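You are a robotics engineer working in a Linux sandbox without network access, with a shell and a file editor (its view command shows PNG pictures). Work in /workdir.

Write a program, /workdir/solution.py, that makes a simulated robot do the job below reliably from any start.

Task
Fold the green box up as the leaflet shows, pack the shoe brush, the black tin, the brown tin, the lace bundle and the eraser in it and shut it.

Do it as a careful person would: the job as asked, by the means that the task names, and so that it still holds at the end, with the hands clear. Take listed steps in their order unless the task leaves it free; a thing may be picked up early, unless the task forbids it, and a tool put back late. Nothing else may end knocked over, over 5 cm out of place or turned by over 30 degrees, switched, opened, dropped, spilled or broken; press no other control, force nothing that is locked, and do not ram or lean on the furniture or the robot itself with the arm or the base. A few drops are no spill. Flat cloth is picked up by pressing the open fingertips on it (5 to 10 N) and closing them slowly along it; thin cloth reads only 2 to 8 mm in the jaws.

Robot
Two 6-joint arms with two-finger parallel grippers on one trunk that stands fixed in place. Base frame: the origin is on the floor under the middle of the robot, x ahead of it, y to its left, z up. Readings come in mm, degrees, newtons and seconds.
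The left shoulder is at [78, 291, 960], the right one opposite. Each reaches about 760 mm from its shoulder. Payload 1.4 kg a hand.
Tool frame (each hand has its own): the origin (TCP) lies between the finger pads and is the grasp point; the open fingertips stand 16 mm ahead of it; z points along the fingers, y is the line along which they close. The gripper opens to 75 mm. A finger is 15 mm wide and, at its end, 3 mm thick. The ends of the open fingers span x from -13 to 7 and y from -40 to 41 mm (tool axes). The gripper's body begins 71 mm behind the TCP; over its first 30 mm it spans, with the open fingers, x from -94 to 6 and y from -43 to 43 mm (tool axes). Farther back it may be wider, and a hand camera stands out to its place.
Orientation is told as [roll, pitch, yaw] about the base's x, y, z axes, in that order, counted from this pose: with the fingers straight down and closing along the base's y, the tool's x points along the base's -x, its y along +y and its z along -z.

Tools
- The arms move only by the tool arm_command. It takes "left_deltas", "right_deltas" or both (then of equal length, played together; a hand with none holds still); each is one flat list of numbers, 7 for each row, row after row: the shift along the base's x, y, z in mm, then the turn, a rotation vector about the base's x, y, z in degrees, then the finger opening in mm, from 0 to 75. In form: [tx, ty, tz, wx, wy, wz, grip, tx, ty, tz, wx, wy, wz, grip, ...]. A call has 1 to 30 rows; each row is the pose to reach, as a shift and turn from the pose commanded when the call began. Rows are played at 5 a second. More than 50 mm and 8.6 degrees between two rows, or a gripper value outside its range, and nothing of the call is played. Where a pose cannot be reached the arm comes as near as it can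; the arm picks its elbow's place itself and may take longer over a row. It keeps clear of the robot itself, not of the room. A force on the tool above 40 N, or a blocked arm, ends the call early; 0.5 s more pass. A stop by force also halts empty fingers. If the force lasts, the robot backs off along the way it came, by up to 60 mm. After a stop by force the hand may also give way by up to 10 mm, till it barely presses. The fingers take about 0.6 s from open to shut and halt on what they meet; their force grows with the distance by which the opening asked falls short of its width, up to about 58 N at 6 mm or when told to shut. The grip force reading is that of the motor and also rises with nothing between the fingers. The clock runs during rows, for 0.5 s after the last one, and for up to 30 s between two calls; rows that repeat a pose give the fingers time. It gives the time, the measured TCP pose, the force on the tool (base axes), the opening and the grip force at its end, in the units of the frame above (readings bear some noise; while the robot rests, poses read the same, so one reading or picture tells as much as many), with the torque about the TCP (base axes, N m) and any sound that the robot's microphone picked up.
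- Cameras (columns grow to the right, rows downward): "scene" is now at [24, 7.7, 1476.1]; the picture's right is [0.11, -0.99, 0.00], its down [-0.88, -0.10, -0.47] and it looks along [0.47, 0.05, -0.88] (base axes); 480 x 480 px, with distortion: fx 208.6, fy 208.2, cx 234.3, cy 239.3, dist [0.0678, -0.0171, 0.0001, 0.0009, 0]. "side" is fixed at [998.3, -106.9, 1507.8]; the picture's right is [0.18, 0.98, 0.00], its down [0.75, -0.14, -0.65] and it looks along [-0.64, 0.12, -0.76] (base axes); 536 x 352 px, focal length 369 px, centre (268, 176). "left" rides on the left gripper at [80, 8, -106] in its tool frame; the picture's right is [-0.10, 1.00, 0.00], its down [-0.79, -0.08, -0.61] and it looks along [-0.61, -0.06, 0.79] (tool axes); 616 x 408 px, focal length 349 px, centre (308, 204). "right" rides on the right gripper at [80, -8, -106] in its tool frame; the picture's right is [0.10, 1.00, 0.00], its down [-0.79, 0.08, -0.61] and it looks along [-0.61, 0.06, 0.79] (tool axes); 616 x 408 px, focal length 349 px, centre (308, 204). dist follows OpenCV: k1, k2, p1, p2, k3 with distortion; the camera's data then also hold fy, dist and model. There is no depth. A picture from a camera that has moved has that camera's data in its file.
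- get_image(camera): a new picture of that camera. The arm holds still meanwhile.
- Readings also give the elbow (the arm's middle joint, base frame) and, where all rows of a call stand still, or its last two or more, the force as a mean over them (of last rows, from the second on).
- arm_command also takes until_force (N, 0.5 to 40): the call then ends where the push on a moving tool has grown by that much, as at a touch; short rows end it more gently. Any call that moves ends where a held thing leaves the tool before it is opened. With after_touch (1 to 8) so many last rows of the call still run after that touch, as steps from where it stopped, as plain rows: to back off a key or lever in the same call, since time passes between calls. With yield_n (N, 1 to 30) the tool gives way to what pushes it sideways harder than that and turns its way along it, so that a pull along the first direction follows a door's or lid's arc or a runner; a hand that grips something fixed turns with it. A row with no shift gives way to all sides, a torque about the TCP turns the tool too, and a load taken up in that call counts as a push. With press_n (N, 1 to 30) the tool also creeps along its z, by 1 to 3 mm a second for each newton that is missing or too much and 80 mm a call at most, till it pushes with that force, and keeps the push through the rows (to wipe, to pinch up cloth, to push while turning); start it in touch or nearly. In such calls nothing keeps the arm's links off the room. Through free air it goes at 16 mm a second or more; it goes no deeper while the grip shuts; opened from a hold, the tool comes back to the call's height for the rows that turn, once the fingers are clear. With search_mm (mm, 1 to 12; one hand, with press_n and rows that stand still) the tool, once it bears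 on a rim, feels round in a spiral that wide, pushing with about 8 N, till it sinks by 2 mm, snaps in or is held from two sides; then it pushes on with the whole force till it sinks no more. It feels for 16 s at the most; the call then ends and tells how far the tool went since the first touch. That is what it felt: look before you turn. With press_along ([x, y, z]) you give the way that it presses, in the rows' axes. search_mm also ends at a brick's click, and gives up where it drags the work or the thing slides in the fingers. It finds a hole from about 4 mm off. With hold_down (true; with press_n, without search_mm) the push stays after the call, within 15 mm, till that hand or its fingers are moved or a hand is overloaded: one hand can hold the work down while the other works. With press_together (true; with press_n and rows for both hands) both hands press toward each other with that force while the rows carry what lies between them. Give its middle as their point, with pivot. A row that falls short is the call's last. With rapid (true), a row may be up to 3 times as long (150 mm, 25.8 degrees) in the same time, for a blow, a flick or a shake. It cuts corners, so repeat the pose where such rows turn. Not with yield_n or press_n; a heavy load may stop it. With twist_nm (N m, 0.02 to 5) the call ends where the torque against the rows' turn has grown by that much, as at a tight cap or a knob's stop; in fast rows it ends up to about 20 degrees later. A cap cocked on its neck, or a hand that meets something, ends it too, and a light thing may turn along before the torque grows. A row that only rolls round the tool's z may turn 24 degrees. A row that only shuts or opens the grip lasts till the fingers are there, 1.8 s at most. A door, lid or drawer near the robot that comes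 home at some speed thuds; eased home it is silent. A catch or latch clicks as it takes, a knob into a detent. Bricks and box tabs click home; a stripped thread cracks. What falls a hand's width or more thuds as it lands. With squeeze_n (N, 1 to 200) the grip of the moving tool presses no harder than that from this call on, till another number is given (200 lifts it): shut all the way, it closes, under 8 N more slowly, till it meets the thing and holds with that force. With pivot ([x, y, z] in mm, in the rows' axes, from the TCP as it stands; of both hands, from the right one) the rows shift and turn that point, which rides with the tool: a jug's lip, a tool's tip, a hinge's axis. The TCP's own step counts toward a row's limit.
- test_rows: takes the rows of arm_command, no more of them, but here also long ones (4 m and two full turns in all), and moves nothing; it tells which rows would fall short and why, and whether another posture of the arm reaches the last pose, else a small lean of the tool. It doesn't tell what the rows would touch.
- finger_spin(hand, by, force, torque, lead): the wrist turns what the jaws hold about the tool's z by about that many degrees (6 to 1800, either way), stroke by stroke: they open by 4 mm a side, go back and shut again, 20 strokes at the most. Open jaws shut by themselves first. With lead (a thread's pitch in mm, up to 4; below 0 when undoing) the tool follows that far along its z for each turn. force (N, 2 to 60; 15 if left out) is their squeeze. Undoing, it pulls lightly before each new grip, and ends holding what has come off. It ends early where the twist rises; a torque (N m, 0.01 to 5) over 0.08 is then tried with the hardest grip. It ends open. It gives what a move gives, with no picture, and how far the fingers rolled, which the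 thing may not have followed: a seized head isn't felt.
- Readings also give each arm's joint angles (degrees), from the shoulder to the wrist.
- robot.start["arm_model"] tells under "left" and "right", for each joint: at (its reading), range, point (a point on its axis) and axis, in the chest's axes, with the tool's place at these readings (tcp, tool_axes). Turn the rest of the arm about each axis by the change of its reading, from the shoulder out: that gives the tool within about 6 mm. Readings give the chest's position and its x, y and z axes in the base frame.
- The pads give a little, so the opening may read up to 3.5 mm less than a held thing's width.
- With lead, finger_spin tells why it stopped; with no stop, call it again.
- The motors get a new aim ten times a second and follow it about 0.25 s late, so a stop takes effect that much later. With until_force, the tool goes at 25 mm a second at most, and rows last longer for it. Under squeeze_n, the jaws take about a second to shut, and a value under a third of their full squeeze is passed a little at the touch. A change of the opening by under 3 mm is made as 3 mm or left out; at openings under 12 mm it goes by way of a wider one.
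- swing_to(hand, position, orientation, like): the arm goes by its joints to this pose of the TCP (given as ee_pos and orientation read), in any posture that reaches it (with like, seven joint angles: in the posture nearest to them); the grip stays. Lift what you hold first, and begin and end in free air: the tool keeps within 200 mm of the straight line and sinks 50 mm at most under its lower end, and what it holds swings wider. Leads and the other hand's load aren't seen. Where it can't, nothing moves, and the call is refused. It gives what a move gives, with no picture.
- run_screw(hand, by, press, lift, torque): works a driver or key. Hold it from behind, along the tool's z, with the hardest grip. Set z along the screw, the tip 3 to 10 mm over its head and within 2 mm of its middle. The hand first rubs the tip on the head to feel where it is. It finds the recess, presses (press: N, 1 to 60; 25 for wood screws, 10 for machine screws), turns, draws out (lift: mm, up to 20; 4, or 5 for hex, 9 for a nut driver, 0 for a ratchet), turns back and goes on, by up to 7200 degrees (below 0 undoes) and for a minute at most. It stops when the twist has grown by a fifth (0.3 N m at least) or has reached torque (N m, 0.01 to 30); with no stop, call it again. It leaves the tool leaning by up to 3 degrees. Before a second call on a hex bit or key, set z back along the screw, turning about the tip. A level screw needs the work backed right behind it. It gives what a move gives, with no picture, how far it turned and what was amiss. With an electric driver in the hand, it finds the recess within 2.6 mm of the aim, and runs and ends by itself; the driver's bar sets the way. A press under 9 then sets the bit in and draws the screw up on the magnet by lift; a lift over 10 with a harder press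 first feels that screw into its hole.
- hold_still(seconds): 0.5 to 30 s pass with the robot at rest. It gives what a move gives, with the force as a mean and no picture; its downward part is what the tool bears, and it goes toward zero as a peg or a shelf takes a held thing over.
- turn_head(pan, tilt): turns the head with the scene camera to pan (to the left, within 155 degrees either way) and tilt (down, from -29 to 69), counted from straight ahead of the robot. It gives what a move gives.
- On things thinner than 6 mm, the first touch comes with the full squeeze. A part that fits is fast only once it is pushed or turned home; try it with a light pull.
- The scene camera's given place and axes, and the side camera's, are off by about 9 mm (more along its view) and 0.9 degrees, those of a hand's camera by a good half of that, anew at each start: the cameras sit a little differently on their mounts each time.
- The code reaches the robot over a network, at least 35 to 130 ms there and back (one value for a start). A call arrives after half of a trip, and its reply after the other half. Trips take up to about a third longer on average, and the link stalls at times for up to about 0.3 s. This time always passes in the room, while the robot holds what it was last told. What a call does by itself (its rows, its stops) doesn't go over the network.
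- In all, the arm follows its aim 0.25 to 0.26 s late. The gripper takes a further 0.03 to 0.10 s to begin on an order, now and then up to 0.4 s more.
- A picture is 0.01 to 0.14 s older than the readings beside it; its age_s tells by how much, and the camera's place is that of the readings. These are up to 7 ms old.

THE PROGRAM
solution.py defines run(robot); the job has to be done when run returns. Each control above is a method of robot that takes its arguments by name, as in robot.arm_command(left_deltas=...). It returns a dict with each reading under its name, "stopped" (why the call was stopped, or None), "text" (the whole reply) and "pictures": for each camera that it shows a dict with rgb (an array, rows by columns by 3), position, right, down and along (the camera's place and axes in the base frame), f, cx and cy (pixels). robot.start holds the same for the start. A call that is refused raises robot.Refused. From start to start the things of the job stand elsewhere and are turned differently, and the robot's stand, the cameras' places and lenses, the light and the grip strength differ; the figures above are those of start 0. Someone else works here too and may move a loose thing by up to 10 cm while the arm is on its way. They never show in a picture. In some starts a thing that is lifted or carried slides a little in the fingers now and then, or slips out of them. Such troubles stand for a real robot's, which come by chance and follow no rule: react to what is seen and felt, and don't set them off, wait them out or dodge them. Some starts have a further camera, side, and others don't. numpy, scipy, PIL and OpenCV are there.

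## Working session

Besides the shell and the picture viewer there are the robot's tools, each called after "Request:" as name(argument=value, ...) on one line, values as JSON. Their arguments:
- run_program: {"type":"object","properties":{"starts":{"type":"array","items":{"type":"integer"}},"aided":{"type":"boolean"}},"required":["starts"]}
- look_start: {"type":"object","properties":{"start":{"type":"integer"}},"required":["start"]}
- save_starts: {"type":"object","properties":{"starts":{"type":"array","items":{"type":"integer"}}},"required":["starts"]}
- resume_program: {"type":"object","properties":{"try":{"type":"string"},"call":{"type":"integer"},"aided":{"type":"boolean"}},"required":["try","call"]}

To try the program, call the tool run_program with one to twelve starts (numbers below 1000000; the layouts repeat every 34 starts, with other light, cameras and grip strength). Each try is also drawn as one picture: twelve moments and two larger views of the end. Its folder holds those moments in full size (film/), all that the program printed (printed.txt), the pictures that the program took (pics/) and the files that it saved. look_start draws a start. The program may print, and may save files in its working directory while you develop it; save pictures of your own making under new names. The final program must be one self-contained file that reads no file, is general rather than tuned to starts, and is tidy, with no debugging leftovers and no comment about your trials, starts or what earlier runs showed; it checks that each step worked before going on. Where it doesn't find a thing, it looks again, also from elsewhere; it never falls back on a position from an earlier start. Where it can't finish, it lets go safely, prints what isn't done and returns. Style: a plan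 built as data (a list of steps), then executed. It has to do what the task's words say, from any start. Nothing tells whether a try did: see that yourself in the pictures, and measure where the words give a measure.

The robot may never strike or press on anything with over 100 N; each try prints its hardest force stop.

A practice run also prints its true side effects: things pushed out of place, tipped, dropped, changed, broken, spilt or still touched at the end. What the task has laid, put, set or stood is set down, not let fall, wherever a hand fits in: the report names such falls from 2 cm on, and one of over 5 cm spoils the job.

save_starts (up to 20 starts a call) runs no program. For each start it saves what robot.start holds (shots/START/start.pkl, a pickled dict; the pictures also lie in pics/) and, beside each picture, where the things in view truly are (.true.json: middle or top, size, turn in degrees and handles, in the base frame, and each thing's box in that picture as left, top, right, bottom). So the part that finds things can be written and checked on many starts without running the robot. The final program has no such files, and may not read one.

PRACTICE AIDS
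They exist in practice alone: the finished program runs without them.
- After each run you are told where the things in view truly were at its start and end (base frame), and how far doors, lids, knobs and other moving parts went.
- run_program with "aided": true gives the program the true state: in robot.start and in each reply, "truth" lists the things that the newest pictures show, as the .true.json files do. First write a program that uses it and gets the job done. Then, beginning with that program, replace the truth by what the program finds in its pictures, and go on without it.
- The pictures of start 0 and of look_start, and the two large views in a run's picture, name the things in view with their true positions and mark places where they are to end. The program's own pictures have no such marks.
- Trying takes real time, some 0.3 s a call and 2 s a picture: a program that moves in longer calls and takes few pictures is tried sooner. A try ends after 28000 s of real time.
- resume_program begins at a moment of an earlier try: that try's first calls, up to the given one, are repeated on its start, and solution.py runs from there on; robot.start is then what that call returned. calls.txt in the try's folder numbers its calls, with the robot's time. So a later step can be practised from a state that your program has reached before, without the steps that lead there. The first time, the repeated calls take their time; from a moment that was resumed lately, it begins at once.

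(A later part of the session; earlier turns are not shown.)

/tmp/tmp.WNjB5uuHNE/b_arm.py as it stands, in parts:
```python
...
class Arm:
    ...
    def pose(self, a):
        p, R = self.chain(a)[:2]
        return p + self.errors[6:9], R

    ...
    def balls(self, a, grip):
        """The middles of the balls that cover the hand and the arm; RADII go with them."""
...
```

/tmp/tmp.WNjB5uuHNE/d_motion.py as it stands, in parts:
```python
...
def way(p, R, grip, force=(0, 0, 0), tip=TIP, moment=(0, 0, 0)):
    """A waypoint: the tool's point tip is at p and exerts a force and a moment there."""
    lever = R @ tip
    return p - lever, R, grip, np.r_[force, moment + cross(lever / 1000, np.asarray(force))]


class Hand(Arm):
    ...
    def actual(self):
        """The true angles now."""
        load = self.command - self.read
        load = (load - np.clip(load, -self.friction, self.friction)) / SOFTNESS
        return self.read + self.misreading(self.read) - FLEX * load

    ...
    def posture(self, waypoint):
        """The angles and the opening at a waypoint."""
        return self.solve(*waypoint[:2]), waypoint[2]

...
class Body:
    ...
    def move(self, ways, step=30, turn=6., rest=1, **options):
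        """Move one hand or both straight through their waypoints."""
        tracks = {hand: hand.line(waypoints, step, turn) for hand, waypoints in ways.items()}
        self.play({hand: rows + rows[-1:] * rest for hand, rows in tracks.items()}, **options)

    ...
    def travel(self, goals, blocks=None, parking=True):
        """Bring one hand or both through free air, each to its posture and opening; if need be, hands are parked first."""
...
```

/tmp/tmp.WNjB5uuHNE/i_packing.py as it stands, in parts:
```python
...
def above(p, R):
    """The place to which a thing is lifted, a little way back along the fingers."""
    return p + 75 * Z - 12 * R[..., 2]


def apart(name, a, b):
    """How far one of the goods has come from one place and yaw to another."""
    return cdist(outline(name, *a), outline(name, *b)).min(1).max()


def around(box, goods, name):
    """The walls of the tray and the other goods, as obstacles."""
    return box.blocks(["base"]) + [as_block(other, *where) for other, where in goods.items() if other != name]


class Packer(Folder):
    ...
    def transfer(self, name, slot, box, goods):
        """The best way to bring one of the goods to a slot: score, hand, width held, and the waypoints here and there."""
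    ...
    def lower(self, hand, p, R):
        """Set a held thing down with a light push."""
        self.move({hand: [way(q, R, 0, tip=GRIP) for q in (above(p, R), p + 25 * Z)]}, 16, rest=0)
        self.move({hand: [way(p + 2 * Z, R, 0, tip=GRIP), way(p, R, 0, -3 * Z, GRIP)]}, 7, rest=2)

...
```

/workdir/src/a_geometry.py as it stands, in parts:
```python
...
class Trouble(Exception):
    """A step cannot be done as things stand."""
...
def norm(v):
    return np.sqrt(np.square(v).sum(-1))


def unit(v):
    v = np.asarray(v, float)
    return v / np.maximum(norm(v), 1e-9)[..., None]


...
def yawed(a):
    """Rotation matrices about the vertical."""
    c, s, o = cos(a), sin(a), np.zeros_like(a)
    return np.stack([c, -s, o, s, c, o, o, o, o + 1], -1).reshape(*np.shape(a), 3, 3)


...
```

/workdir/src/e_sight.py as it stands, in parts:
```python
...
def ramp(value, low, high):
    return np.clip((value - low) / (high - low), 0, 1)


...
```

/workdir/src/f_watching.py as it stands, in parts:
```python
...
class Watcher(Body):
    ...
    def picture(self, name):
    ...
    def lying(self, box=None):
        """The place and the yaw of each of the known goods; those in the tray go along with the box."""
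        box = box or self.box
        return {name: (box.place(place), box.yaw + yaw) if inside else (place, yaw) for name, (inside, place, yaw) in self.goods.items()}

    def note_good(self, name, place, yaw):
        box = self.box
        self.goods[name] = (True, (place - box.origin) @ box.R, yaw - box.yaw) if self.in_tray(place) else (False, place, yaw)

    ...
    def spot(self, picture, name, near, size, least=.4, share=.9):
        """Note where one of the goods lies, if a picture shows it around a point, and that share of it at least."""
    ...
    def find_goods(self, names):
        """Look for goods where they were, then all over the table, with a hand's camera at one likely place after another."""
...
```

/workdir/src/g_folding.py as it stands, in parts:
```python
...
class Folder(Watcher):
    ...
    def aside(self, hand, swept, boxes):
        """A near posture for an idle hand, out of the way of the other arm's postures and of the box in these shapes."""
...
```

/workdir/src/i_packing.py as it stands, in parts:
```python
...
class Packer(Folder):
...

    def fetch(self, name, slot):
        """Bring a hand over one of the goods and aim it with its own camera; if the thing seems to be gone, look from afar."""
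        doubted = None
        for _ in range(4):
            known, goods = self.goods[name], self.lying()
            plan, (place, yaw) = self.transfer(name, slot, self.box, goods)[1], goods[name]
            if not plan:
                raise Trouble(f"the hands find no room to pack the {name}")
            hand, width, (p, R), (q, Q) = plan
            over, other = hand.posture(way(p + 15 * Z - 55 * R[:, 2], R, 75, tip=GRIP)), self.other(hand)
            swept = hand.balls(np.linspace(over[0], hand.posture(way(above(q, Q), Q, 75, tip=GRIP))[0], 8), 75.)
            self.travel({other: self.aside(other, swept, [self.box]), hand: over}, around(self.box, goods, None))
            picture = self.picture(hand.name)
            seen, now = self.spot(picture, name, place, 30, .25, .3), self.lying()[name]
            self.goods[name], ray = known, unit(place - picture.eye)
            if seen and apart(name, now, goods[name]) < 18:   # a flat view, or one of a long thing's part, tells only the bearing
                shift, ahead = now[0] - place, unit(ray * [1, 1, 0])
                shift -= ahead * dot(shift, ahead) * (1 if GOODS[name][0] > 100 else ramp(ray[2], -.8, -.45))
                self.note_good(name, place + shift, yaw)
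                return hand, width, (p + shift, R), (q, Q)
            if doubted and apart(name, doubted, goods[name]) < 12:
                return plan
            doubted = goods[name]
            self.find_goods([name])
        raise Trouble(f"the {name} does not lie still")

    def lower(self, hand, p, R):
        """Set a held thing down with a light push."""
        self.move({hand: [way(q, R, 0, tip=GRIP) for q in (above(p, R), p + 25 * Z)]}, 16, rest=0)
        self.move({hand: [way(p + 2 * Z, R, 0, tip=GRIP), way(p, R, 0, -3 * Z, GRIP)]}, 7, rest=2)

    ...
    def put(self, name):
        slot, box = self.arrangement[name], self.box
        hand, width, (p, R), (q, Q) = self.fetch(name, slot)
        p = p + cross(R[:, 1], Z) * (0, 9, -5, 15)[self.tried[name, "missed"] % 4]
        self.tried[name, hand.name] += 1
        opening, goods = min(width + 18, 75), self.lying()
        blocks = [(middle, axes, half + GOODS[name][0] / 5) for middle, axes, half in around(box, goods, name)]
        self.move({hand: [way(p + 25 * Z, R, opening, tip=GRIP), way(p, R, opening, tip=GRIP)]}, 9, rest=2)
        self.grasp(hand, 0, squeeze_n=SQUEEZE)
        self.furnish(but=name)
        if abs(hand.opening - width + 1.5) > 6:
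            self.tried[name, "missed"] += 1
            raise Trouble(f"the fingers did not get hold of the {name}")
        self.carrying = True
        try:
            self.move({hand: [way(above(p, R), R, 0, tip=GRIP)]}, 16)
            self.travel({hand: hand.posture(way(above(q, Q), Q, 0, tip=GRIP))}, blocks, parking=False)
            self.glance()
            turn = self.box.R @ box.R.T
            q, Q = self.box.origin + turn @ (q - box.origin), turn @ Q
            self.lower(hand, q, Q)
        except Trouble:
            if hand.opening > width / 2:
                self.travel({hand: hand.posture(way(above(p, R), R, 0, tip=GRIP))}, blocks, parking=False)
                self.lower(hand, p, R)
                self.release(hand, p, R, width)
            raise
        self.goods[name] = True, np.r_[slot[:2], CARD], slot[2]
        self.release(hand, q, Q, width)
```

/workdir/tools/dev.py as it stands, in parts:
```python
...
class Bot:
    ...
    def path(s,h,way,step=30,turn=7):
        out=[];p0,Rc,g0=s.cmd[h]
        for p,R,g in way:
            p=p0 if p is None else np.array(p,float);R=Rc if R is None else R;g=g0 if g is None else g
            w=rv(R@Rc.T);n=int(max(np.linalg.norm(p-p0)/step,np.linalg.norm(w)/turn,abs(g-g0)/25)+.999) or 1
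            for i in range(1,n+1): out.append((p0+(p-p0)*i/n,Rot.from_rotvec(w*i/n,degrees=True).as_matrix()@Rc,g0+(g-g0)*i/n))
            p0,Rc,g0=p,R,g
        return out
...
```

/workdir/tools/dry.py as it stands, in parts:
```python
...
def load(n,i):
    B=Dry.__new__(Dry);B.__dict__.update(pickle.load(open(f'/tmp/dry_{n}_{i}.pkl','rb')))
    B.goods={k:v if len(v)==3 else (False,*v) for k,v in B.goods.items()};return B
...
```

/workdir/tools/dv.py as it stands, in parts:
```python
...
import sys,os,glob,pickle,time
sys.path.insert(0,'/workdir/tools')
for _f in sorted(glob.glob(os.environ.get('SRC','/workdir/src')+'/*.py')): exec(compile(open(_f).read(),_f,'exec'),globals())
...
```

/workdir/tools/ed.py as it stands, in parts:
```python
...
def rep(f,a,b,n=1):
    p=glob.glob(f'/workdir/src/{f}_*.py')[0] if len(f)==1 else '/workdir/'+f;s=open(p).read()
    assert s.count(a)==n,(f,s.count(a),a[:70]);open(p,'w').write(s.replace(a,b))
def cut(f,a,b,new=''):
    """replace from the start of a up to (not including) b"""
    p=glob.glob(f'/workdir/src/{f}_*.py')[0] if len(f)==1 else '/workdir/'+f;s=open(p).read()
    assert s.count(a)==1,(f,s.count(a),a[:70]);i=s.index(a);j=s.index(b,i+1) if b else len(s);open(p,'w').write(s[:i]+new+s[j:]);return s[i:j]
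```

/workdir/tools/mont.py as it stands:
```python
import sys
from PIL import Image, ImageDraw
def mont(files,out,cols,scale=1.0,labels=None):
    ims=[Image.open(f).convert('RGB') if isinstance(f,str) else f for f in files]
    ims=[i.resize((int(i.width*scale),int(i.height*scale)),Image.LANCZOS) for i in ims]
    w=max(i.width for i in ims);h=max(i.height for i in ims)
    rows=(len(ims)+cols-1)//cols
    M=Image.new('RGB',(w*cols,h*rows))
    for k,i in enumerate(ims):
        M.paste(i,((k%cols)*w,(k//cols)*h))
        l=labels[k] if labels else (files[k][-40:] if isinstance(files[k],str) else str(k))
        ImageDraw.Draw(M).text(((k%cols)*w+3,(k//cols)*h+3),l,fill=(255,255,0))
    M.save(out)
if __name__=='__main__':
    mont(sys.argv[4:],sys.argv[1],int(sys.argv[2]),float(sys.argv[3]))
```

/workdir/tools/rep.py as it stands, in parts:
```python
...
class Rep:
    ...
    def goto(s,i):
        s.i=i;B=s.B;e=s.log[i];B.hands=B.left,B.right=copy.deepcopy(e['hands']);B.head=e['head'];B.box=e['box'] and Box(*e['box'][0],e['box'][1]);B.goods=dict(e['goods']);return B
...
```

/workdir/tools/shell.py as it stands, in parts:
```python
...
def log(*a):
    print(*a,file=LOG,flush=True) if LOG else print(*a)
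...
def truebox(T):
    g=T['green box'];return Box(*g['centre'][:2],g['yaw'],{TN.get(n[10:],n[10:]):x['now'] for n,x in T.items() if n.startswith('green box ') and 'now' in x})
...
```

View /workdir/v/a.png

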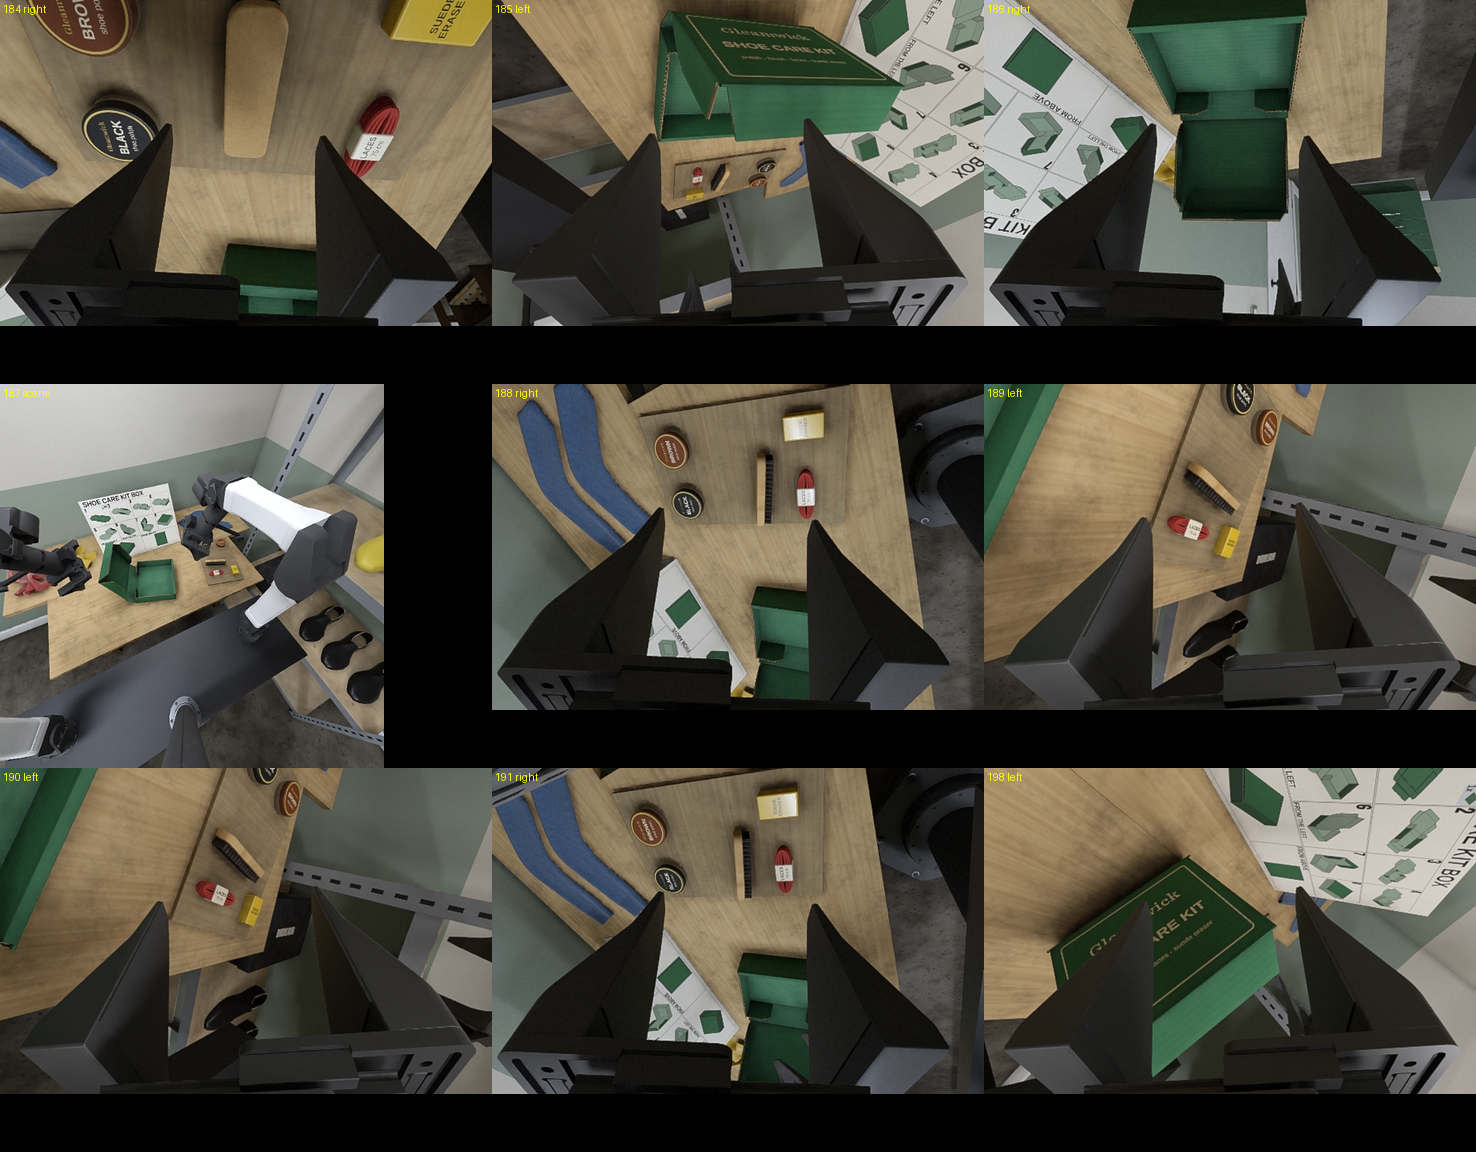

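```bash
cd /workdir; ls runs/082_start14 | tr '\n' ' '; sed -n '595,603p' runs/082_start14/calls.txt | cut -c1-260; cat > tools/t.py <<'E'
from rep import *
R=Rep('082_start14');B=R.goto(184)
d=pickle.load(open('runs/082_start14/state_16.pkl','rb')) if os.path.exists('runs/082_start14/state_16.pkl') else None
h=B.right;p,Rm=h.pose(h.actual());print(p.round(1),Rm.round(2),h.errors.round(1))
print(B.goods['shoe brush'],B.board)
g=p+Rm@GRIP-15*Z+55*Rm[:,2];print('grip point',g,(g-B.goods['shoe brush'][1])@yawed(B.goods['shoe brush'][2]))
for i in (183,184,185): print({k:(v['centre'],v['yaw']) for k,v in R.log[i]['T'].items() if k in GOODS})
E
./py tools/t.py; grep -h 'fetch\|did not get hold of the' runs/082_start*/log.txt | cut -c1-90 | awk '{$1="";print}' | sort | uniq -c | sort -rn | head -50
```

```text
calls.txt detail.txt film film.png log.txt pics printed.txt rec.pkl solution.py state_0.pkl state_1.pkl state_10.pkl state_11.pkl state_12.pkl state_13.pkl state_14.pkl state_15.pkl state_2.pkl state_3.pkl state_4.pkl state_5.pkl state_6.pkl state_7.pkl state_8.pkl state_9.pkl stop_441.pkl 595 1299.4 s arm_command
596 1299.5 s get_image
597 1303.8 s arm_command
598 1303.9 s get_image
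599 1306.8 s arm_command
600 1311.4 s arm_command
601 1312.8 s arm_command
602 1314.6 s arm_command
603 1315.8 s arm_command
[ 457.8 -450.   837. ] [[-0.3 -1.   0. ]
 [-1.   0.3  0.1]
 [-0.1  0.  -1. ]] [-0.5  0.1 -0.6  2.6  0.5  0.6  2.9  0.7  0.8 -0.4  0.8  1.6  0.  -0.2  0.3  0.  -0.  -0.   0.  -0.1 -0.   0.  -0.  -0.  -0.  -0.2 -0. ]
(False, array([ 459.9, -441.9,  749. ]), np.float64(75.34921808530656)) (array([ 461.1, -445.8,  744.5]), array([[ 0.2, -1. ,  0. ],
       [ 1. ,  0.2,  0. ],
       [ 0. ,  0. ,  1. ]]), array([ 96. , 151. ,   4.5]))
grip point [ 460.2 -440.5  759.8] [ 1.4  0.  10.8]
{'shoe brush': ([464.0, -441.0, 760.0], -104.0), 'black tin': ([567.0, -421.0, 759.0], -104.0), 'brown tin': ([545.0, -508.0, 759.0], -104.0), 'lace bundle': ([377.0, -377.0, 758.0], -104.0), 'eraser': ([353.0, -472.0, 759.0], -104.0)}
{'shoe brush': ([464.0, -441.0, 760.0], -104.0), 'black tin': ([567.0, -421.0, 759.0], -104.0), 'brown tin': ([545.0, -508.0, 759.0], -104.0), 'lace bundle': ([377.0, -377.0, 758.0], -104.0), 'eraser': ([353.0, -472.0, 759.0], -104.0)}
{'shoe brush': ([433.0, -405.0, 766.0], -112.0), 'black tin': ([567.0, -421.0, 759.0], -104.0), 'brown tin': ([545.0, -508.0, 759.0], -104.0), 'lace bundle': ([377.0, -377.0, 758.0], -104.0), 'eraser': ([353.0, -472.0, 759.0], -104.0)}
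      8  the shoe brush: the fingers did not get hold of the shoe brush
      4  fetch right 34 lean [16, 10]
      4  fetch left 55 lean [35, 28]
      3  fetch right 55 lean [42, 28]
      3  fetch right 55 lean [35, 28]
      3  fetch right 24 lean [21, 22]
      2  fetch right 55 lean [42, 35]
      2  fetch right 50 lean [35, 36]
      1  the lace bundle: the fingers did not get hold of the lace bundle
      1  fetch right 55 lean [56, 49]
      1  fetch right 55 lean [49, 42]
      1  fetch right 55 lean [49, 35]
      1  fetch right 50 lean [7, 10]
      1  fetch right 50 lean [28, 22]
      1  fetch right 34 lean [7, 7]
      1  fetch right 34 lean [7, 0]
      1  fetch right 34 lean [36, 36]
      1  fetch right 34 lean [28, 28]
      1  fetch right 34 lean [25, 22]
      1  fetch right 34 lean [21, 21]
      1  fetch right 34 lean [16, 14]
      1  fetch right 34 lean [14, 16]
      1  fetch right 34 lean [10, 10]
      1  fetch right 30 lean [36, 36]
      1  fetch right 30 lean [22, 25]
      1  fetch right 30 lean [10, 10]
      1  fetch right 24 lean [7, 16]
      1  fetch right 24 lean [7, 10]
      1  fetch right 24 lean [16, 10]
      1  fetch right 24 lean [14, 16]
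      1  fetch right 24 lean [14, 10]
      1  fetch left 55 lean [7, 7]
      1  fetch left 55 lean [42, 28]
      1  fetch left 55 lean [14, 14]
      1  fetch left 34 lean [42, 35]
      1  fetch left 34 lean [37, 31]
      1  fetch left 34 lean [22, 21]
      1  fetch left 34 lean [21, 21]
      1  fetch left 30 lean [22, 7]
      1  fetch left 24 lean [42, 36]
      1  fetch left 24 lean [35, 29]
```

```bash
cd /workdir; cat runs/082_start14/printed.txt | tail -5; cat > tools/moved.py <<'E'
from rep import *
for run in sorted(glob.glob(f'/workdir/runs/{sys.argv[1]}_start*')):
    r=pickle.load(open(run+'/rec.pkl','rb'));last={};out=[];pc=0
    for e in r['log']:
        T=e['T'];b=truebox(T)
        for k in GOODS:
            if k in T:
                c=np.array(T[k]['centre']);inside=(abs((c-b.origin)@b.R)[:2]<[101,90]).all()
                if k in last and not inside and not last[k][1] and c[2]<775 and last[k][0][2]<775 and norm(c-last[k][0])>4: out.append(f"{k[:5]} #{last[k][2]}-{e['call']} {(c-last[k][0]).round()} tilt {T[k].get('tilt')}")
                last[k]=c,inside,e['call'] if k not in last or True else 0
    print(run.split('/')[-1],*out,sep=' | ')
E
./py tools/moved.py 082; ./py tools/moved.py 081
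```

```text
stopped at 15: could not pack the shoe brush t=1742 real=2868
082_start0 | shoe  #717-720 [-60. -36.   0.] tilt 0
082_start10 | shoe  #628-630 [12. 48.  0.] tilt 0
082_start12
082_start14 | shoe  #598-605 [-31.  36.   6.] tilt 75 | shoe  #816-823 [ 4. -2.  0.] tilt 90
082_start17 | lace  #714-721 [98.  0.  0.] tilt 0
082_start2 | black #619-622 [-19. -55.   0.] tilt 0
082_start20 | shoe  #609-616 [-58. -29.   0.] tilt 0
082_start24 | shoe  #429-452 [14. 55.  0.] tilt 0
082_start29
082_start5
082_start7
082_start8
081_start0
081_start1 | lace  #761-768 [85. 39.  0.] tilt 0
081_start12
081_start17 | black #796-803 [17.  3.  0.] tilt 0 | black #810-817 [18.  1.  0.] tilt 0
081_start24
081_start4
081_start5
081_start7
```

```bash
cd /workdir; cat > /tmp/e.py <<'E'
import sys;sys.path.insert(0,'/workdir/tools')
from ed import *
cut('i','    def fetch(self','    def lower(','''    def sighting(self, hand, name):
        """How far from its known place a hand that hovers over one of the goods sees it; None if it is not near there."""
        known, (place, yaw), picture = self.goods[name], self.lying()[name], self.picture(hand.name)
        seen, now = self.spot(picture, name, place, 30, .25, .3), self.lying()[name]
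        self.goods[name], ray = known, unit(place - picture.eye)
        if seen and apart(name, now, (place, yaw)) < 18:   # a flat view, or one of a long thing's part, tells only the bearing
            shift, ahead = now[0] - place, unit(ray * [1, 1, 0])
            return shift - ahead * dot(shift, ahead) * (1 if GOODS[name][0] > 100 else ramp(ray[2], -.8, -.45))

    def fetch(self, name, slot):
        """Bring the open fingers just above one of the goods, aimed with the hand's camera; if it seems gone, look from afar."""
        doubted = None
        for _ in range(5):
            goods = self.lying()
            plan, (place, yaw) = self.transfer(name, slot, self.box, goods)[1], goods[name]
            if not plan:
                raise Trouble(f"the hands find no room to pack the {name}")
            hand, width, (p, R), (q, Q) = plan
            hover, other = way(p + 15 * Z - 55 * R[:, 2], R, 75, tip=GRIP), self.other(hand)
            swept = hand.balls(np.linspace(hand.posture(hover)[0], hand.posture(way(above(q, Q), Q, 75, tip=GRIP))[0], 8), 75.)
            self.travel({other: self.aside(other, swept, [self.box]), hand: hand.posture(hover)}, around(self.box, goods, None))
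            shift, confirmed = self.sighting(hand, name), doubted and apart(name, doubted, goods[name]) < 12
            if shift is not None or confirmed:
                shift = 0 if shift is None else shift
                self.note_good(name, place + shift, yaw)
                self.move({hand: [way(p + shift + 26 * Z, R, 75, tip=GRIP)]}, 12)
                if confirmed or self.sighting(hand, name) is not None:
                    return hand, width, (p + shift, R), (q, Q)
                self.move({hand: [hover]}, 16)
            doubted = goods[name]
            self.find_goods([name])
        raise Trouble(f"the {name} does not lie still")

''')
rep('i','self.move({hand: [way(p + 25 * Z, R, opening, tip=GRIP), way(p, R, opening, tip=GRIP)]}, 9, rest=2)','self.move({hand: [way(p + height * Z, R, opening, tip=GRIP) for height in (25, 24, 0)]}, 9, rest=2)')
E
./py /tmp/e.py; cat src/d_motion.py
```

```text
# ---------------------------------------------------------------- moving

BEAM = (np.array([42, 0, 847.]), np.eye(3), np.array([122, 440, 48.]))   # the robot's own cross beam
MAST = (np.array([-45, 0, 1200.]), np.eye(3), np.array([30, 30, 310.]))
COLUMN = (np.array([0, 0, 700.]), np.eye(3), np.array([85, 85, 100.]))
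TABLETOP = (np.array([400, 0, TABLE - 500]), np.eye(3), np.array([900, 900, 500.]))
FINGERS = 2 * len(FINGER_BALLS)
HAND = FINGERS + len(BODY_BALLS)


def distances(points, blocks):
    """The distance from each point to the nearest block."""
    middles, axes, halves = (np.array(part) for part in zip(*blocks))
    middles, axes, found = np.einsum("bi,bij->bj", middles, axes), np.concatenate(axes, 1), []
    for some in np.array_split(points.reshape(-1, 3), points.size // 3000 + 1):
        beyond = np.maximum(abs((some @ axes).reshape(-1, *middles.shape) - middles) - halves, 0)
        found.append(np.einsum("pbi,pbi->pb", beyond, beyond).min(-1))
    return np.sqrt(np.concatenate(found)).reshape(points.shape[:-1])


def pierces(a, b, blocks):
    """Whether the lines from a to b pass through any of the blocks."""
    met = False
    for middle, axes, half in blocks:
        shares = (half * [[-1], [1]] - ((a - middle) @ axes)[..., None, :]) / (((b - a) @ axes)[..., None, :] + 1e-9)
        met |= np.maximum(shares.min(-2).max(-1), 0) < np.minimum(shares.max(-2).min(-1), 1)
    return met


def gaps(balls, blocks):
    return distances(balls, blocks) - RADII[:balls.shape[-2]]


def tucked(balls):
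    """How far the hand stays from its own upper arm."""
    apart = norm(balls[..., FINGERS:HAND, None, :] - balls[..., None, -3:, :]).min(-1)
    return (apart - RADII[FINGERS:HAND]).min(-1) - RADII[-1]


def between(balls, others):
    """The distance from each pose of one arm to the nearest of the other arm's poses."""
    b = others.reshape(-1, 3)
    nearest = [(cdist(part.reshape(-1, 3), b) - np.resize(RADII, len(b))).min(-1).reshape(len(part), len(RADII))
               for part in np.array_split(balls, len(balls) // 100 + 1)]
    return (np.concatenate(nearest) - RADII).min(-1)


def way(p, R, grip, force=(0, 0, 0), tip=TIP, moment=(0, 0, 0)):
    """A waypoint: the tool's point tip is at p and exerts a force and a moment there."""
    lever = R @ tip
    return p - lever, R, grip, np.r_[force, moment + cross(lever / 1000, np.asarray(force))]


class Hand(Arm):
    """An arm with what it was last told and what it last read."""

    def __init__(self, name, start):
        super().__init__(name, start)
        self.friction = np.array([.2, .5, .5, .45, .35, .3])   # how far a joint stays behind its command
        self.grip, self.wrench, self.heading = start[name + "_grip_width"], np.zeros(6), np.zeros(6)
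        self.parked = np.array([15 if name == "left" else -15, -100, 95, 85, 0, 0.])
        self.note(start)
        self.let_be()

    def note(self, reply):
        self.read = self.angles(*tool_pose(reply, self.name))
        self.opening = reply[self.name + "_grip_width"]

    def let_be(self):
        """Take the pose that is read as the one commanded."""
        self.command = self.read
        self.stay()

    def stay(self):
        """Take the pose that the arm has got to as the one that it is meant to have."""
        self.target, self.wrench, self.heading = self.actual(), np.zeros(6), np.zeros(6)

    def actual(self):
        """The true angles now."""
        load = self.command - self.read
        load = (load - np.clip(load, -self.friction, self.friction)) / SOFTNESS
        return self.read + self.misreading(self.read) - FLEX * load

    def at(self, tip=TIP):
        p, R = self.pose(self.actual())
        return p + R @ tip

    def posture(self, waypoint):
        """The angles and the opening at a waypoint."""
        return self.solve(*waypoint[:2]), waypoint[2]

    def lag(self):
        """How far the TCP stays behind where it is meant to be."""
        return self.pose(self.target)[0] - self.pose(self.actual())[0]

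    def line(self, waypoints, step=30, turn=6.):
        """The rows (angles, opening, wrench) that lead straight through the waypoints."""
        rows, (p0, R0), grip0, wrench0 = [], self.pose(self.target), self.grip, self.wrench
        for p, R, grip, wrench in waypoints:
            w = rotvec(R @ R0.T)
            n = int(max(norm(p - p0) / step, norm(w) / turn, norm((wrench - wrench0)[:3]) / 3.1) + 1)
            t = np.arange(1, n + 1)[:, None] / n
            rows += zip(self.solve(p0 + (p - p0) * t, rot(w * t) @ R0), grip0 + (grip - grip0) * t[:, 0],
                        wrench0 + (wrench - wrench0) * t)
            p0, R0, grip0, wrench0 = p, R, grip, wrench
        if min(self.room(row[0]) for row in rows) < -1:
            raise Trouble(f"the {self.name} hand cannot reach that")
        return rows

    def commands(self, rows):
        """The angles to command for these rows, with the joints' give and friction allowed for."""
        out = []
        for a, self.grip, self.wrench in rows:
            self.heading = np.clip(self.heading + (a - self.target) / .15, -1, 1)
            self.target = a
            aim = self.aim(a, self.torques(a, self.wrench)) + self.friction * self.heading
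            out.append(np.r_[np.clip(aim, self.low + .3, self.high - .3), self.grip])
        return out


class Body:
    """Both arms, and the way to the robot."""

    def __init__(self, robot):
        self.robot, self.reply = robot, robot.start
        self.hands = self.left, self.right = Hand("left", robot.start), Hand("right", robot.start)
        self.furniture, self.box = [BEAM, MAST], None
        self.carrying, self.clicks = False, 0

    def other(self, hand):
        return self.right if hand is self.left else self.left

    def take_in(self, reply):
        self.reply = reply
        self.clicks += sum(line.count("click") for line in reply["text"].split("\n") if line.startswith("heard"))
        for hand in self.hands:
            hand.note(reply)

    def wait(self, seconds):
        self.take_in(self.robot.hold_still(seconds=seconds))

    def play(self, tracks, **options):
        """Play rows for one hand or both. Card that comes and goes between open fingers is no reason to stop."""
        count = max(map(len, tracks.values()))
        commands = np.array([h.commands(tracks[h] + tracks[h][-1:] * (count - len(tracks[h]))) if h in tracks
                             else [np.r_[h.command, h.grip]] * count for h in self.hands])
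        while commands.size:
            commands = np.concatenate([[[np.r_[h.command, c[0, 6]]] for h, c in zip(self.hands, commands)], commands], 1)
            poses = [h.chain(c[:, :6])[:2] for h, c in zip(self.hands, commands)]
            sizes = np.max([np.maximum(norm(np.diff(p, axis=0)) / 46, norm(rotvec(R[1:] @ R[:-1].swapaxes(1, 2))) / 8)
                            for p, R in poses], 0)
            times = np.concatenate([[0]] + [i + np.linspace(0, 1, int(size) + 2)[1:] for i, size in enumerate(sizes)])
            commands = interp1d(range(commands.shape[1]), commands, axis=1)(times)
            deltas = {}
            for hand, c in zip(self.hands, commands[:, :31]):
                p, R = hand.chain(c[:, :6])[:2]
                deltas[hand.name + "_deltas"] = np.c_[p - p[0], rotvec(R @ R[0].T), np.clip(c[:, 6], 0, 75)][1:].ravel().tolist()
                hand.command = c[-1, :6]
            self.take_in(self.robot.arm_command(**deltas, **options))
            stopped = self.reply["stopped"] or ""
            short = [line for line in self.reply["text"].split("\n") if "out of reach" in line and any(
                float(mm) > 12 or float(degrees) > 7 for mm, degrees in re.findall(r"short by ([\d.]+) mm and ([\d.]+)", line))]
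            if "left the tool" in stopped and not self.carrying and not short:
                for hand in self.hands:
                    hand.command = hand.read
                row = re.search(r"row (\d+)", stopped)
                commands = commands[:, min(int(row[1]) if row else 30, 30, len(times) - 1):]
            elif stopped or short:
                for hand in self.hands:
                    hand.let_be() if stopped or any(line.startswith(hand.name) for line in short) else hand.stay()
                raise Trouble(f"a move was cut short: {stopped or short[0]}")
            else:
                commands = commands[:, 31:]

    def move(self, ways, step=30, turn=6., rest=1, **options):
        """Move one hand or both straight through their waypoints."""
        tracks = {hand: hand.line(waypoints, step, turn) for hand, waypoints in ways.items()}
        self.play({hand: rows + rows[-1:] * rest for hand, rows in tracks.items()}, **options)

    def grasp(self, hand, grip, **options):
        self.play({hand: [(hand.target, grip, hand.wrench)] * 5}, **options)

    def clearance(self, hand, a, grip, blocks, others=None):
        """How far an arm in these postures stays from the furniture, the table, the blocks and the other arm."""
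        balls = hand.balls(a, grip)
        free = np.minimum(gaps(balls, self.furniture + [TABLETOP] + blocks).min(-1), tucked(balls) - 10)
        return free if others is None else np.minimum(free, between(balls, others) - 10)

    def route(self, hand, start, goal, width, blocks, others):
        """The postures on the shortest of many detours that keeps clear of everything, if there is one."""
        weights = np.array([1, 1, 1, .8, .7, .6])

        def raised(a, height):
            p, R = hand.pose(a)
            return hand.solve(p + height * Z, R)

        def through(stops):
            legs = [np.linspace(a, b, int(abs((b - a) * weights).max() / 3) + 2)[1:] for a, b in zip(stops, stops[1:])]
            return np.concatenate(legs)

        def routes():
            yield [start, goal]
            random = np.random.default_rng(0)
            ups, downs = ([raised(a, height) for height in (0, 40, 90, 160, 240)] for a in (start, goal))
            ups, downs = ([a for a in these if hand.room(a) > 0] or these[:1] for these in (ups, downs))
            detours = (start + goal) / 2 + random.normal(size=(160, 6)) * [35, 25, 25, 20, 20, 20] - [0, 15, 0, 0, 0, 0]
            found = [[start, a, b, goal] for a, b in itertools.product(ups, downs)]
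            found += [[start, random.choice(ups[:3]), a, random.choice(downs[:3]), goal] for a in detours if hand.room(a) > 0]
            yield from sorted(found, key=lambda stops: abs(np.diff(stops, axis=0) * weights).max(1).sum())

        ends = self.clearance(hand, np.array([start, goal]), width, blocks, others)
        best, best_margin = None, -99
        for stops in routes() if between(hand.balls(goal, width)[None], others)[0] > 0 else ():
            path = through(stops)
            gone = np.arange(1, len(path) + 1)
            wanted = np.minimum(np.minimum(ends[0] + 3 * gone - 4, ends[1] + 3 * gone[::-1] - 4), 30)
            free = self.clearance(hand, path, width, blocks, others)
            margin = (free - wanted).min()
            if margin > best_margin and (free > np.minimum(wanted, 8) - 4).all():
                best, best_margin = list(path[:-1][1::2]) + [goal, goal], margin
            if margin >= 0:
                break
        return best

    def follow(self, hand, path, grip):
        if abs(path[-1] - hand.target).max() > .1 or grip != hand.grip:
            self.play({hand: [(a, grip, np.zeros(6)) for a in path]})
            if (abs(hand.command - hand.read) > hand.friction + .4).any():
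                hand.command = hand.read + .6 * hand.friction * hand.heading
                self.play({hand: [(path[-1], grip, np.zeros(6))] * 2})

    def travel(self, goals, blocks=None, parking=True):
        """Bring one hand or both through free air, each to its posture and opening; if need be, hands are parked first."""
        blocks = (self.box.blocks() if self.box else []) if blocks is None else blocks
        parks, known = {hand: (hand.parked, hand.grip) for hand in self.hands}, {}
        for parked, order in itertools.product([(), *zip(self.hands), self.hands, self.hands[::-1]] if parking else [()],
                                               itertools.permutations(goals)):
            now, legs = {hand: (hand.target, hand.opening) for hand in self.hands}, []
            for hand, (goal, grip) in [(hand, parks[hand]) for hand in parked] + [(hand, goals[hand]) for hand in order]:
                other, (start, opening) = self.other(hand), now[hand]
                key = hand, *start, *goal, *now[other][0]
                if key not in known:
                    known[key] = self.route(hand, start, goal, max(grip, opening), blocks, other.balls(*now[other]))
                if known[key] is None:
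                    break
                now[hand], legs = (goal, grip), legs + [(hand, known[key], grip)]
            else:
                for leg in legs:
                    self.follow(*leg)
                return
        raise Trouble("the hands find no clear way")
```

```bash
cd /workdir; sed -n '/^10 raise/,$p' runs/082_start5/log.txt | cut -c1-150 | head -70; echo; sed -n '/^8 roll/,/^9 /p' runs/082_start8/log.txt | cut -c1-150;  sed -n '/^15 pack/,$p' runs/082_start8/log.txt | cut -c1-150 | head -50
```

```text
10 raise the back wall #438 t=945 real=1711 cpu=141 rows=2642
  #444 see 0.93 p135 ~1.6 ~3.0 [403. 126.  53.] e [ 0. -3.  0.] lbe=91+2 rbe=87+1 
  shift [-78. -63. -24.]
  go r28 [carrying, left, 0, -15, 1] None
  go l30 [carrying, right, -35, 0, -1] None
  #480 see 0.96 p147 ~0.9 [286.  68.  -7.] e [-0. -1.  0.] back=4-1 
  #485 see 0.96 p150 ~0.7 [286.  68.  -7.] e [-0. -1.  0.] back=4-1 
  shift [75. 15. 59.]
  go l30 [carrying, right, 0, 0, -1] None
  go l18 [carrying, right, -35, 0, -1] None
  #509 see 0.94 p159 [364.  81.  53.] e [ 5. -5.  0.] 
  #523 see 0.89 p162 ~0.8 [279.  62. -11.] e [-2. -3.  0.] back=30-1 
11 raise the lid #523 t=1146 real=2107 cpu=214 rows=3054
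  go l20 [swinging, tuck, (-60, 362), -1, 20, 0, 40] (array([101.5, -60. ]), 500)
  #540 see 0.88 p168 ~1.3 [285.  68. -15.] e [-1. -2.  0.] lid=21-2 
12 fold the right wing in #540 t=1196 real=2193 cpu=217 rows=3203
  shift [ -14.   39. -104.]
  go l30 [carrying, right, 40, 0, 1] None
  #558 see 0.48 p174 [285.  38. -57.] e [11. 10.  1.] TILT 6
  go l14 [carrying, left, -40, 0, -1] None
  #562 see 0.54 p177 [284.  39. -58.] e [ 3. -2.  2.] TILT 4
fold the right wing in: the box has been moved
  #568 see 0.84 p180 ~1.1 [283.  39. -58.] e [-0.  1.  1.] rw=0+5 
  shift [-40.  49. -62.]
  go l9 [carrying, left, 0, 15, -1] None
  #583 see 0.92 p186 [ 270.   58. -105.] e [ 2. -4. -1.] 
fold the right wing in: the hands find no room to work
  #589 see 0.92 p189 ~0.8 [ 270.   58. -105.] e [ 1. -4. -0.] rw=0-0 
  shift [-33.  39. -20.]
  go l26 [carrying, left, -40, -15, -1] None
fold the right wing in: the hands find no room to work
  #610 see 0.90 p198 ~0.5 [ 277.   49. -111.] e [ 2. -3. -0.] rw=0+0 
  shift [-36. -29. -21.]
  go l28 [carrying, left, 40, 15, -1] None
fold the right wing in: the hands find no room to work
  #631 see 0.88 p207 ~0.7 [ 274.   15. -128.] e [ 0. -4.  0.] rw=0+1 
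  shift [-41.   7.  -2.]
  go r30 [carrying, left, -40, -15, 1] None
  #636 see 0.83 p210 [ 274.   15. -128.] e [ 5. -6.  1.] 
  #645 see 0.88 p213 [ 267.   16. -127.] e [ 1. -3. -0.] 
fold the right wing in: the hands find no room to work
  #650 see 0.89 p216 ~0.7 [ 267.   16. -127.] e [-0. -5. -0.] rw=0+0 
  shift [-17.  26. -10.]
  go l30 [carrying, left, -40, -30, -1] None
fold the right wing in: the hands find no room to work
  #670 see 0.91 p225 ~0.7 [ 265.   15. -128.] e [-1. -4. -1.] rw=0-0 
  shift [16. 53. -5.]
  go l30 [carrying, left, 0, -15, -1] None
fold the right wing in: the hands find no room to work
  #689 see 0.88 p234 ~0.7 [ 276.   46. -124.] e [ 0. -4. -0.] rw=0+0 
  shift [-23.  43.  -3.]
  go l30 [carrying, left, 0, 0, -1] None
fold the right wing in: the hands find no room to work
  #710 see 0.91 p243 ~0.7 [ 275.   59. -120.] e [ 0. -3. -0.] rw=0+0 
stopped at 12: could not fold the right wing in

8 roll the front wall over its ears and lock it #408 t=924 real=1557 cpu=117 rows=2669
  shift [ 30. -99.  15.]
  go l30 [carrying, right, 0, -30, -1] None
  go r21 [rolling, -65, -1, 20] (array([-20.,   0.]), 284)
   ! 452 ['stopped in row 1 (left hand): the force on the tool passed its limit at 40 N (the readings are from after the ']
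roll the front wall over its ears and lock it: a move was cut short: stopped in row 1 (left hand): the force on the tool passed its limit at 40 N (the
  #463 see 0.86 p141 ~0.9 [301. 132.  60.] e [ 2. -1. -0.] front=54+0 top=38+16 inner=72-18 
  #468 see 0.90 p144 ~0.7 [301. 132.  60.] e [ 1. -2. -0.] front=54+0 top=38+16 inner=72-18 
  go r14 [rolling, -35, -1, 20] (array([60., 40.]), 416)
  #474 see 0.83 p147 [301. 132.  60.] e [-1. -2.  0.] top=38+16 inner=72-17 lbe=-13+11 
   ! 507 ['stopped in row 1 (left hand): the force on the tool passed its limit at 40 N (the readings are from after the ']
roll the front wall over its ears and lock it: a move was cut short: stopped in row 1 (left hand): the force on the tool passed its limit at 40 N (the
  #517 see 0.87 p150 ~1.3 [301. 120.  58.] e [ 1. -1. -1.] front=54-3 top=38+17 inner=72-16 lbe=-12+11 
  #522 see 0.90 p153 ~0.8 [301. 120.  58.] e [ 0. -1. -1.] top=38+16 inner=72-18 
  go r12 [rolling, -35, -1, 20] (array([20.,  0.]), 554)
  #527 see 0.86 p156 [301. 120.  58.] e [-1. -1. -1.] top=38+17 inner=72-17 
roll the front wall over its ears and lock it: the flap does not get past the ears
  #580 see 0.88 p159 ~0.9 [301. 120.  58.] e [ 1. -1. -1.] front=54+0 top=38+16 inner=72-18 
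  shift [  4.  22. -16.]
  go l30 [carrying, right, 0, -15, -1] None
  #585 see 0.88 p162 [301. 120.  58.] e [ 1. -1. -1.] top=38+16 inner=72-18 
  #596 see 0.79 p165 [306. 139.  42.] e [ 3.  1. -0.] top=38+16 inner=72-17 
  go r13 [rolling, -65, -1, 20] (array([-20.,   0.]), 557)
  #601 see 0.72 p168 [306. 139.  42.] e [ 0. -1. -1.] top=38+17 inner=72-16 
   ! 652 ['heard: click, click']
  #659 see 0.92 p171 ~1.2 [305. 138.  42.] e [ 3. -1. -0.] front=90+1 
9 fold the left back ear in #659 t=1399 real=2436 cpu=204 rows=3883
15 pack the shoe brush #940 t=2007 real=3498 cpu=290 rows=5451
  #944 fetch left 34 lean [21, 21]
  put at [ 15. -33.  14.] -180 slot [ 23 -36   0]
16 pack the black tin #962 t=2053 real=3562 cpu=292 rows=5597
   spot black p270 [  1. -13.] 0
   spot black p271 [-0. -9.] 0
  #966 fetch left 55 lean [35, 28]
  put at [40. 25. 13.] -140 slot [54 33  0]
17 pack the brown tin #985 t=2096 real=3629 cpu=293 rows=5750
   spot brown p280 [-4. -8.] 0
  #990 fetch left 55 lean [14, 14]
  put at [-18.  36.  13.] -119 slot [-11  33   0]
18 pack the lace bundle #1010 t=2141 real=3692 cpu=294 rows=5899
   spot lace  p288 [-0. -8.] -1
  #1014 fetch left 24 lean [35, 29]
  put at [-67. -18.  12.] 89 slot [-66 -22  90]
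19 pack the eraser #1033 t=2189 real=3775 cpu=306 rows=6021
pack the eraser: the hands find no room to pack the eraser
^^
  File "/workdir/src/f_watching.py", line 123, in lookout
    return self.travel({hand: (goal, 75)}, parking=False)
           ~~~~~~~~~~~^^^^^^^^^^^^^^^^^^^^^^^^^^^^^^^^^^^
  File "/workdir/src/d_motion.py", line 249, in travel
    self.follow(*leg)
    ~~~~~~~~~~~^^^^^^
  File "/workdir/src/d_motion.py", line 230, in follow
    self.play({hand: [(path[-1], grip, np.zeros(6))] * 2})
    ~~~~~~~~~^^^^^^^^^^^^^^^^^^^^^^^^^^^^^^^^^^^^^^^^^^^^^
  File "/workdir/tools/shell.py", line 54, in play
    try: super().play(tracks,**k)
         ~~~~~~~~~~~~^^^^^^^^^^^^
  File "/workdir/src/d_motion.py", line 159, in play
    self.take_in(self.robot.arm_command(**deltas, **options))
                 ~~~~~~~~~~~~~~~~~~~~~~^^^^^^^^^^^^^^^^^^^^^
  File "/workdir/tools/shell.py", line 15, in call
    if time.time()-T0>CAP: raise TimeoutError
                           ^^^^^^^^^^^^^^^^^^
TimeoutError
```

```bash
cd /workdir; grep '^#5[4-9][0-9]\|^#60[0-9]\|^#63[5-9]\|^#640' runs/082_start5/detail.txt | cut -c1-130 | awk 'NR<62'; cat > tools/t.py <<'E'
from rep import *
R=Rep('082_start5')
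ims=[];L=[]
for i in (171,172,173,183,184,185,210,211,212):
    ims.append(Image.open(R.files[i]));L.append(f"{i} {R.log[i]['camera']} {R.log[i]['call']}")
mont(ims,'/workdir/v/a.png',3,.8,L)
E
./py tools/t.py
```

```text
#541 r lag [-1.5 -1.5 -4.8] F [0. 0. 0.] dev [-0.4 -0.5  0.3 -0.4 -0.   0.1] g74.9/0 |
#543 l lag [-2.7  1.4 -0.6] F [0. 0. 0.] dev [ 0.1  0.1  0.4 -0.8 -0.2 -0.4] g30.0/0 |
#547 l lag [0.2 1.2 2.2] F [0. 0. 0.] dev [ 0.2 -0.   0.9 -0.9 -0.1  0.2] g30.0/0 |
#548 l lag [0.  0.8 2.4] F [0. 0. 0.] dev [ 0.2 -0.1  1.  -1.  -0.3  0.2] g1.9/60 |
#549 l lag [-40.2  38.8 -22.7] F [0. 0. 0.] dev [-0.   1.1  2.3  6.9  2.7 11.5] g3.8/60 |
#550 l lag [-33.7 -26.4 -12.7] F [0. 0. 0.] dev [-0.1  1.5  1.4  6.9 -0.6  2.1] g30.0/2 |
#551 l lag [-18.1 -19.5  -2.2] F [0. 0. 0.] dev [-0.2 -0.4  0.2  5.4 -1.4  1.1] g30.0/1 |
#553 l lag [-1.9  2.7  1.2] F [0. 0. 0.] dev [ 0.5  0.7 -0.1  0.5 -0.   0.4] g74.5/0 |
#554 r lag [-1.6  4.3  1.7] F [0. 0. 0.] dev [ 0.   1.  -0.4  0.1  0.3  0.2] g74.9/0 |
#555 r lag [-0.5  3.5  6.2] F [0. 0. 0.] dev [ 0.   0.2 -0.4  0.2  0.1  0. ] g74.9/0 |
#559 l lag [0.6 0.  1.8] F [0. 0. 0.] dev [-0.   0.4  0.2 -0.2 -0.  -0.2] g30.0/0 |
#563 l lag [-1.6 -1.1 -0.7] F [0. 0. 0.] dev [ 0.4 -0.1  0.6 -0.4 -0.7  0.1] g74.9/0 |
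#564 r lag [-0.  -2.2  1.9] F [0. 0. 0.] dev [ 0.3 -0.9  0.6 -0.1 -0.5  0. ] g74.9/0 |
#565 r lag [ 1.2  0.5 -1. ] F [0. 0. 0.] dev [-0.3  0.   0.1  0.   0.2 -0. ] g74.9/0 |
#569 l lag [-1.1  0.8  1.2] F [0. 0. 0.] dev [ 0.2  0.2  0.6 -0.3  0.1  0.3] g30.0/0 |
#573 l lag [1.  1.1 2. ] F [0. 0. 0.] dev [ 0.   0.3  0.2 -0.1 -0.5  0.1] g30.0/0 |
#574 l lag [1.8 1.2 2.7] F [0. 0. 0.] dev [-0.1  0.2  0.1  0.2 -0.3 -1.2] g2.7/60 |
#575 l lag [-28.4   6.2  -3. ] F [0. 0. 0.] dev [-0.6  1.5  0.8  2.8  5.3  7.9] g2.7/60 |
#576 l lag [-7.  -8.8  1.1] F [0. 0. 0.] dev [0.1 0.6 0.2 0.8 1.9 0.9] g30.8/1 |
#577 l lag [-2.4 -2.6 -1. ] F [0. 0. 0.] dev [-0.1 -0.4 -0.2  0.5  0.6 -0.2] g30.4/0 |
#578 l lag [-1.7  1.3 -0.3] F [0. 0. 0.] dev [ 0.5  0.1  0.2  0.4 -0.6  0.4] g74.9/0 |
#579 r lag [-0.3  2.1  1.1] F [0. 0. 0.] dev [-0.6  0.8 -0.1  0.8  0.7 -0.6] g74.9/0 |
#580 r lag [-2.9  1.3  5.6] F [0. 0. 0.] dev [ 0.1  0.1 -0.2  0.1 -0.1 -0.1] g74.9/0 |
#584 l lag [ 0.5 -2.2 -1.2] F [0. 0. 0.] dev [-0.1  0.4  0.1 -0.5 -0.6 -0. ] g74.9/0 |
#585 r lag [ 0.6 -1.7 -0.7] F [0. 0. 0.] dev [ 0.  -1.1  1.2 -0.9 -0.5  0.2] g74.9/0 |
#586 r lag [-1.9 -1.   0.6] F [0. 0. 0.] dev [ 0.   0.1 -0.3  0.3  0.  -0. ] g74.9/0 |
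#590 l lag [-0.6  0.2  2.5] F [0. 0. 0.] dev [ 0.   0.   0.4 -0.1  0.1  0.4] g30.0/0 |
#594 l lag [0.1 2.6 2. ] F [0. 0. 0.] dev [ 0.4  0.2  0.3 -0.7 -0.6  0.5] g30.0/0 |
#595 l lag [0.3 0.6 1.9] F [0. 0. 0.] dev [ 0.2  0.2  0.2 -0.1 -0.3  0.2] g2.3/60 |
#596 l lag [-17.5 -27.1  -9.4] F [0. 0. 0.] dev [-0.3  0.8  0.9  4.8  1.1  8.9] g3.4/60 |
#597 l lag [-3.1 -6.7  1. ] F [0. 0. 0.] dev [ 0.1  0.2 -0.1  1.2  0.3  0.5] g30.4/0 |
#598 l lag [-2.6 -1.9 -1.5] F [0. 0. 0.] dev [-0.  -0.1 -0.6  0.8  0.3  0.1] g30.4/0 |
#599 l lag [ 0.2 -1.8 -2.9] F [0. 0. 0.] dev [-0.7 -0.4 -0.   0.6  0.8 -0.5] g74.9/0 |
#600 l lag [ 0.2  0.6 -3. ] F [0. 0. 0.] dev [-0.3 -0.  -0.2  0.3  0.5 -0.3] g74.9/0 |
#601 r lag [-0.5 -0.4  0.9] F [0. 0. 0.] dev [ 0.1  0.7 -0.9  0.9  0.7 -0.1] g74.9/0 |
#602 r lag [0.8 1.4 0.5] F [0. 0. 0.] dev [ 0.   0.1 -0.1  0.1  0.2  0.1] g74.9/0 |
#606 l lag [-0.1 -2.8  1.2] F [0. 0. 0.] dev [ 0.1 -0.1 -0.2 -0.3 -0.1 -0. ] g74.9/0 |
#607 r lag [ 1.3 -1.9 -1. ] F [0. 0. 0.] dev [-0.1  0.3 -0.1 -0.3  0.1 -0. ] g74.9/0 |
#637 r lag [-0.5 -1.   2.5] F [0. 0. 0.] dev [-0.2  0.4  0.1  0.3 -0.1 -0.2] g30.4/0 |
#638 r lag [-0.7 -2.5  3.1] F [0. 0. 0.] dev [-0.   0.3 -0.   0.4  0.1 -0.3] g2.3/60 |
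#639 r lag [ 24.  -24.6 -12.4] F [0. 0. 0.] dev [1.6 0.  0.8 3.3 4.8 6. ] g2.3/60 |
#640 r lag [ 8.7 -6.2 -3.4] F [0. 0. 0.] dev [0.3 0.6 0.2 1.7 1.8 0.9] g30.4/1 |
```

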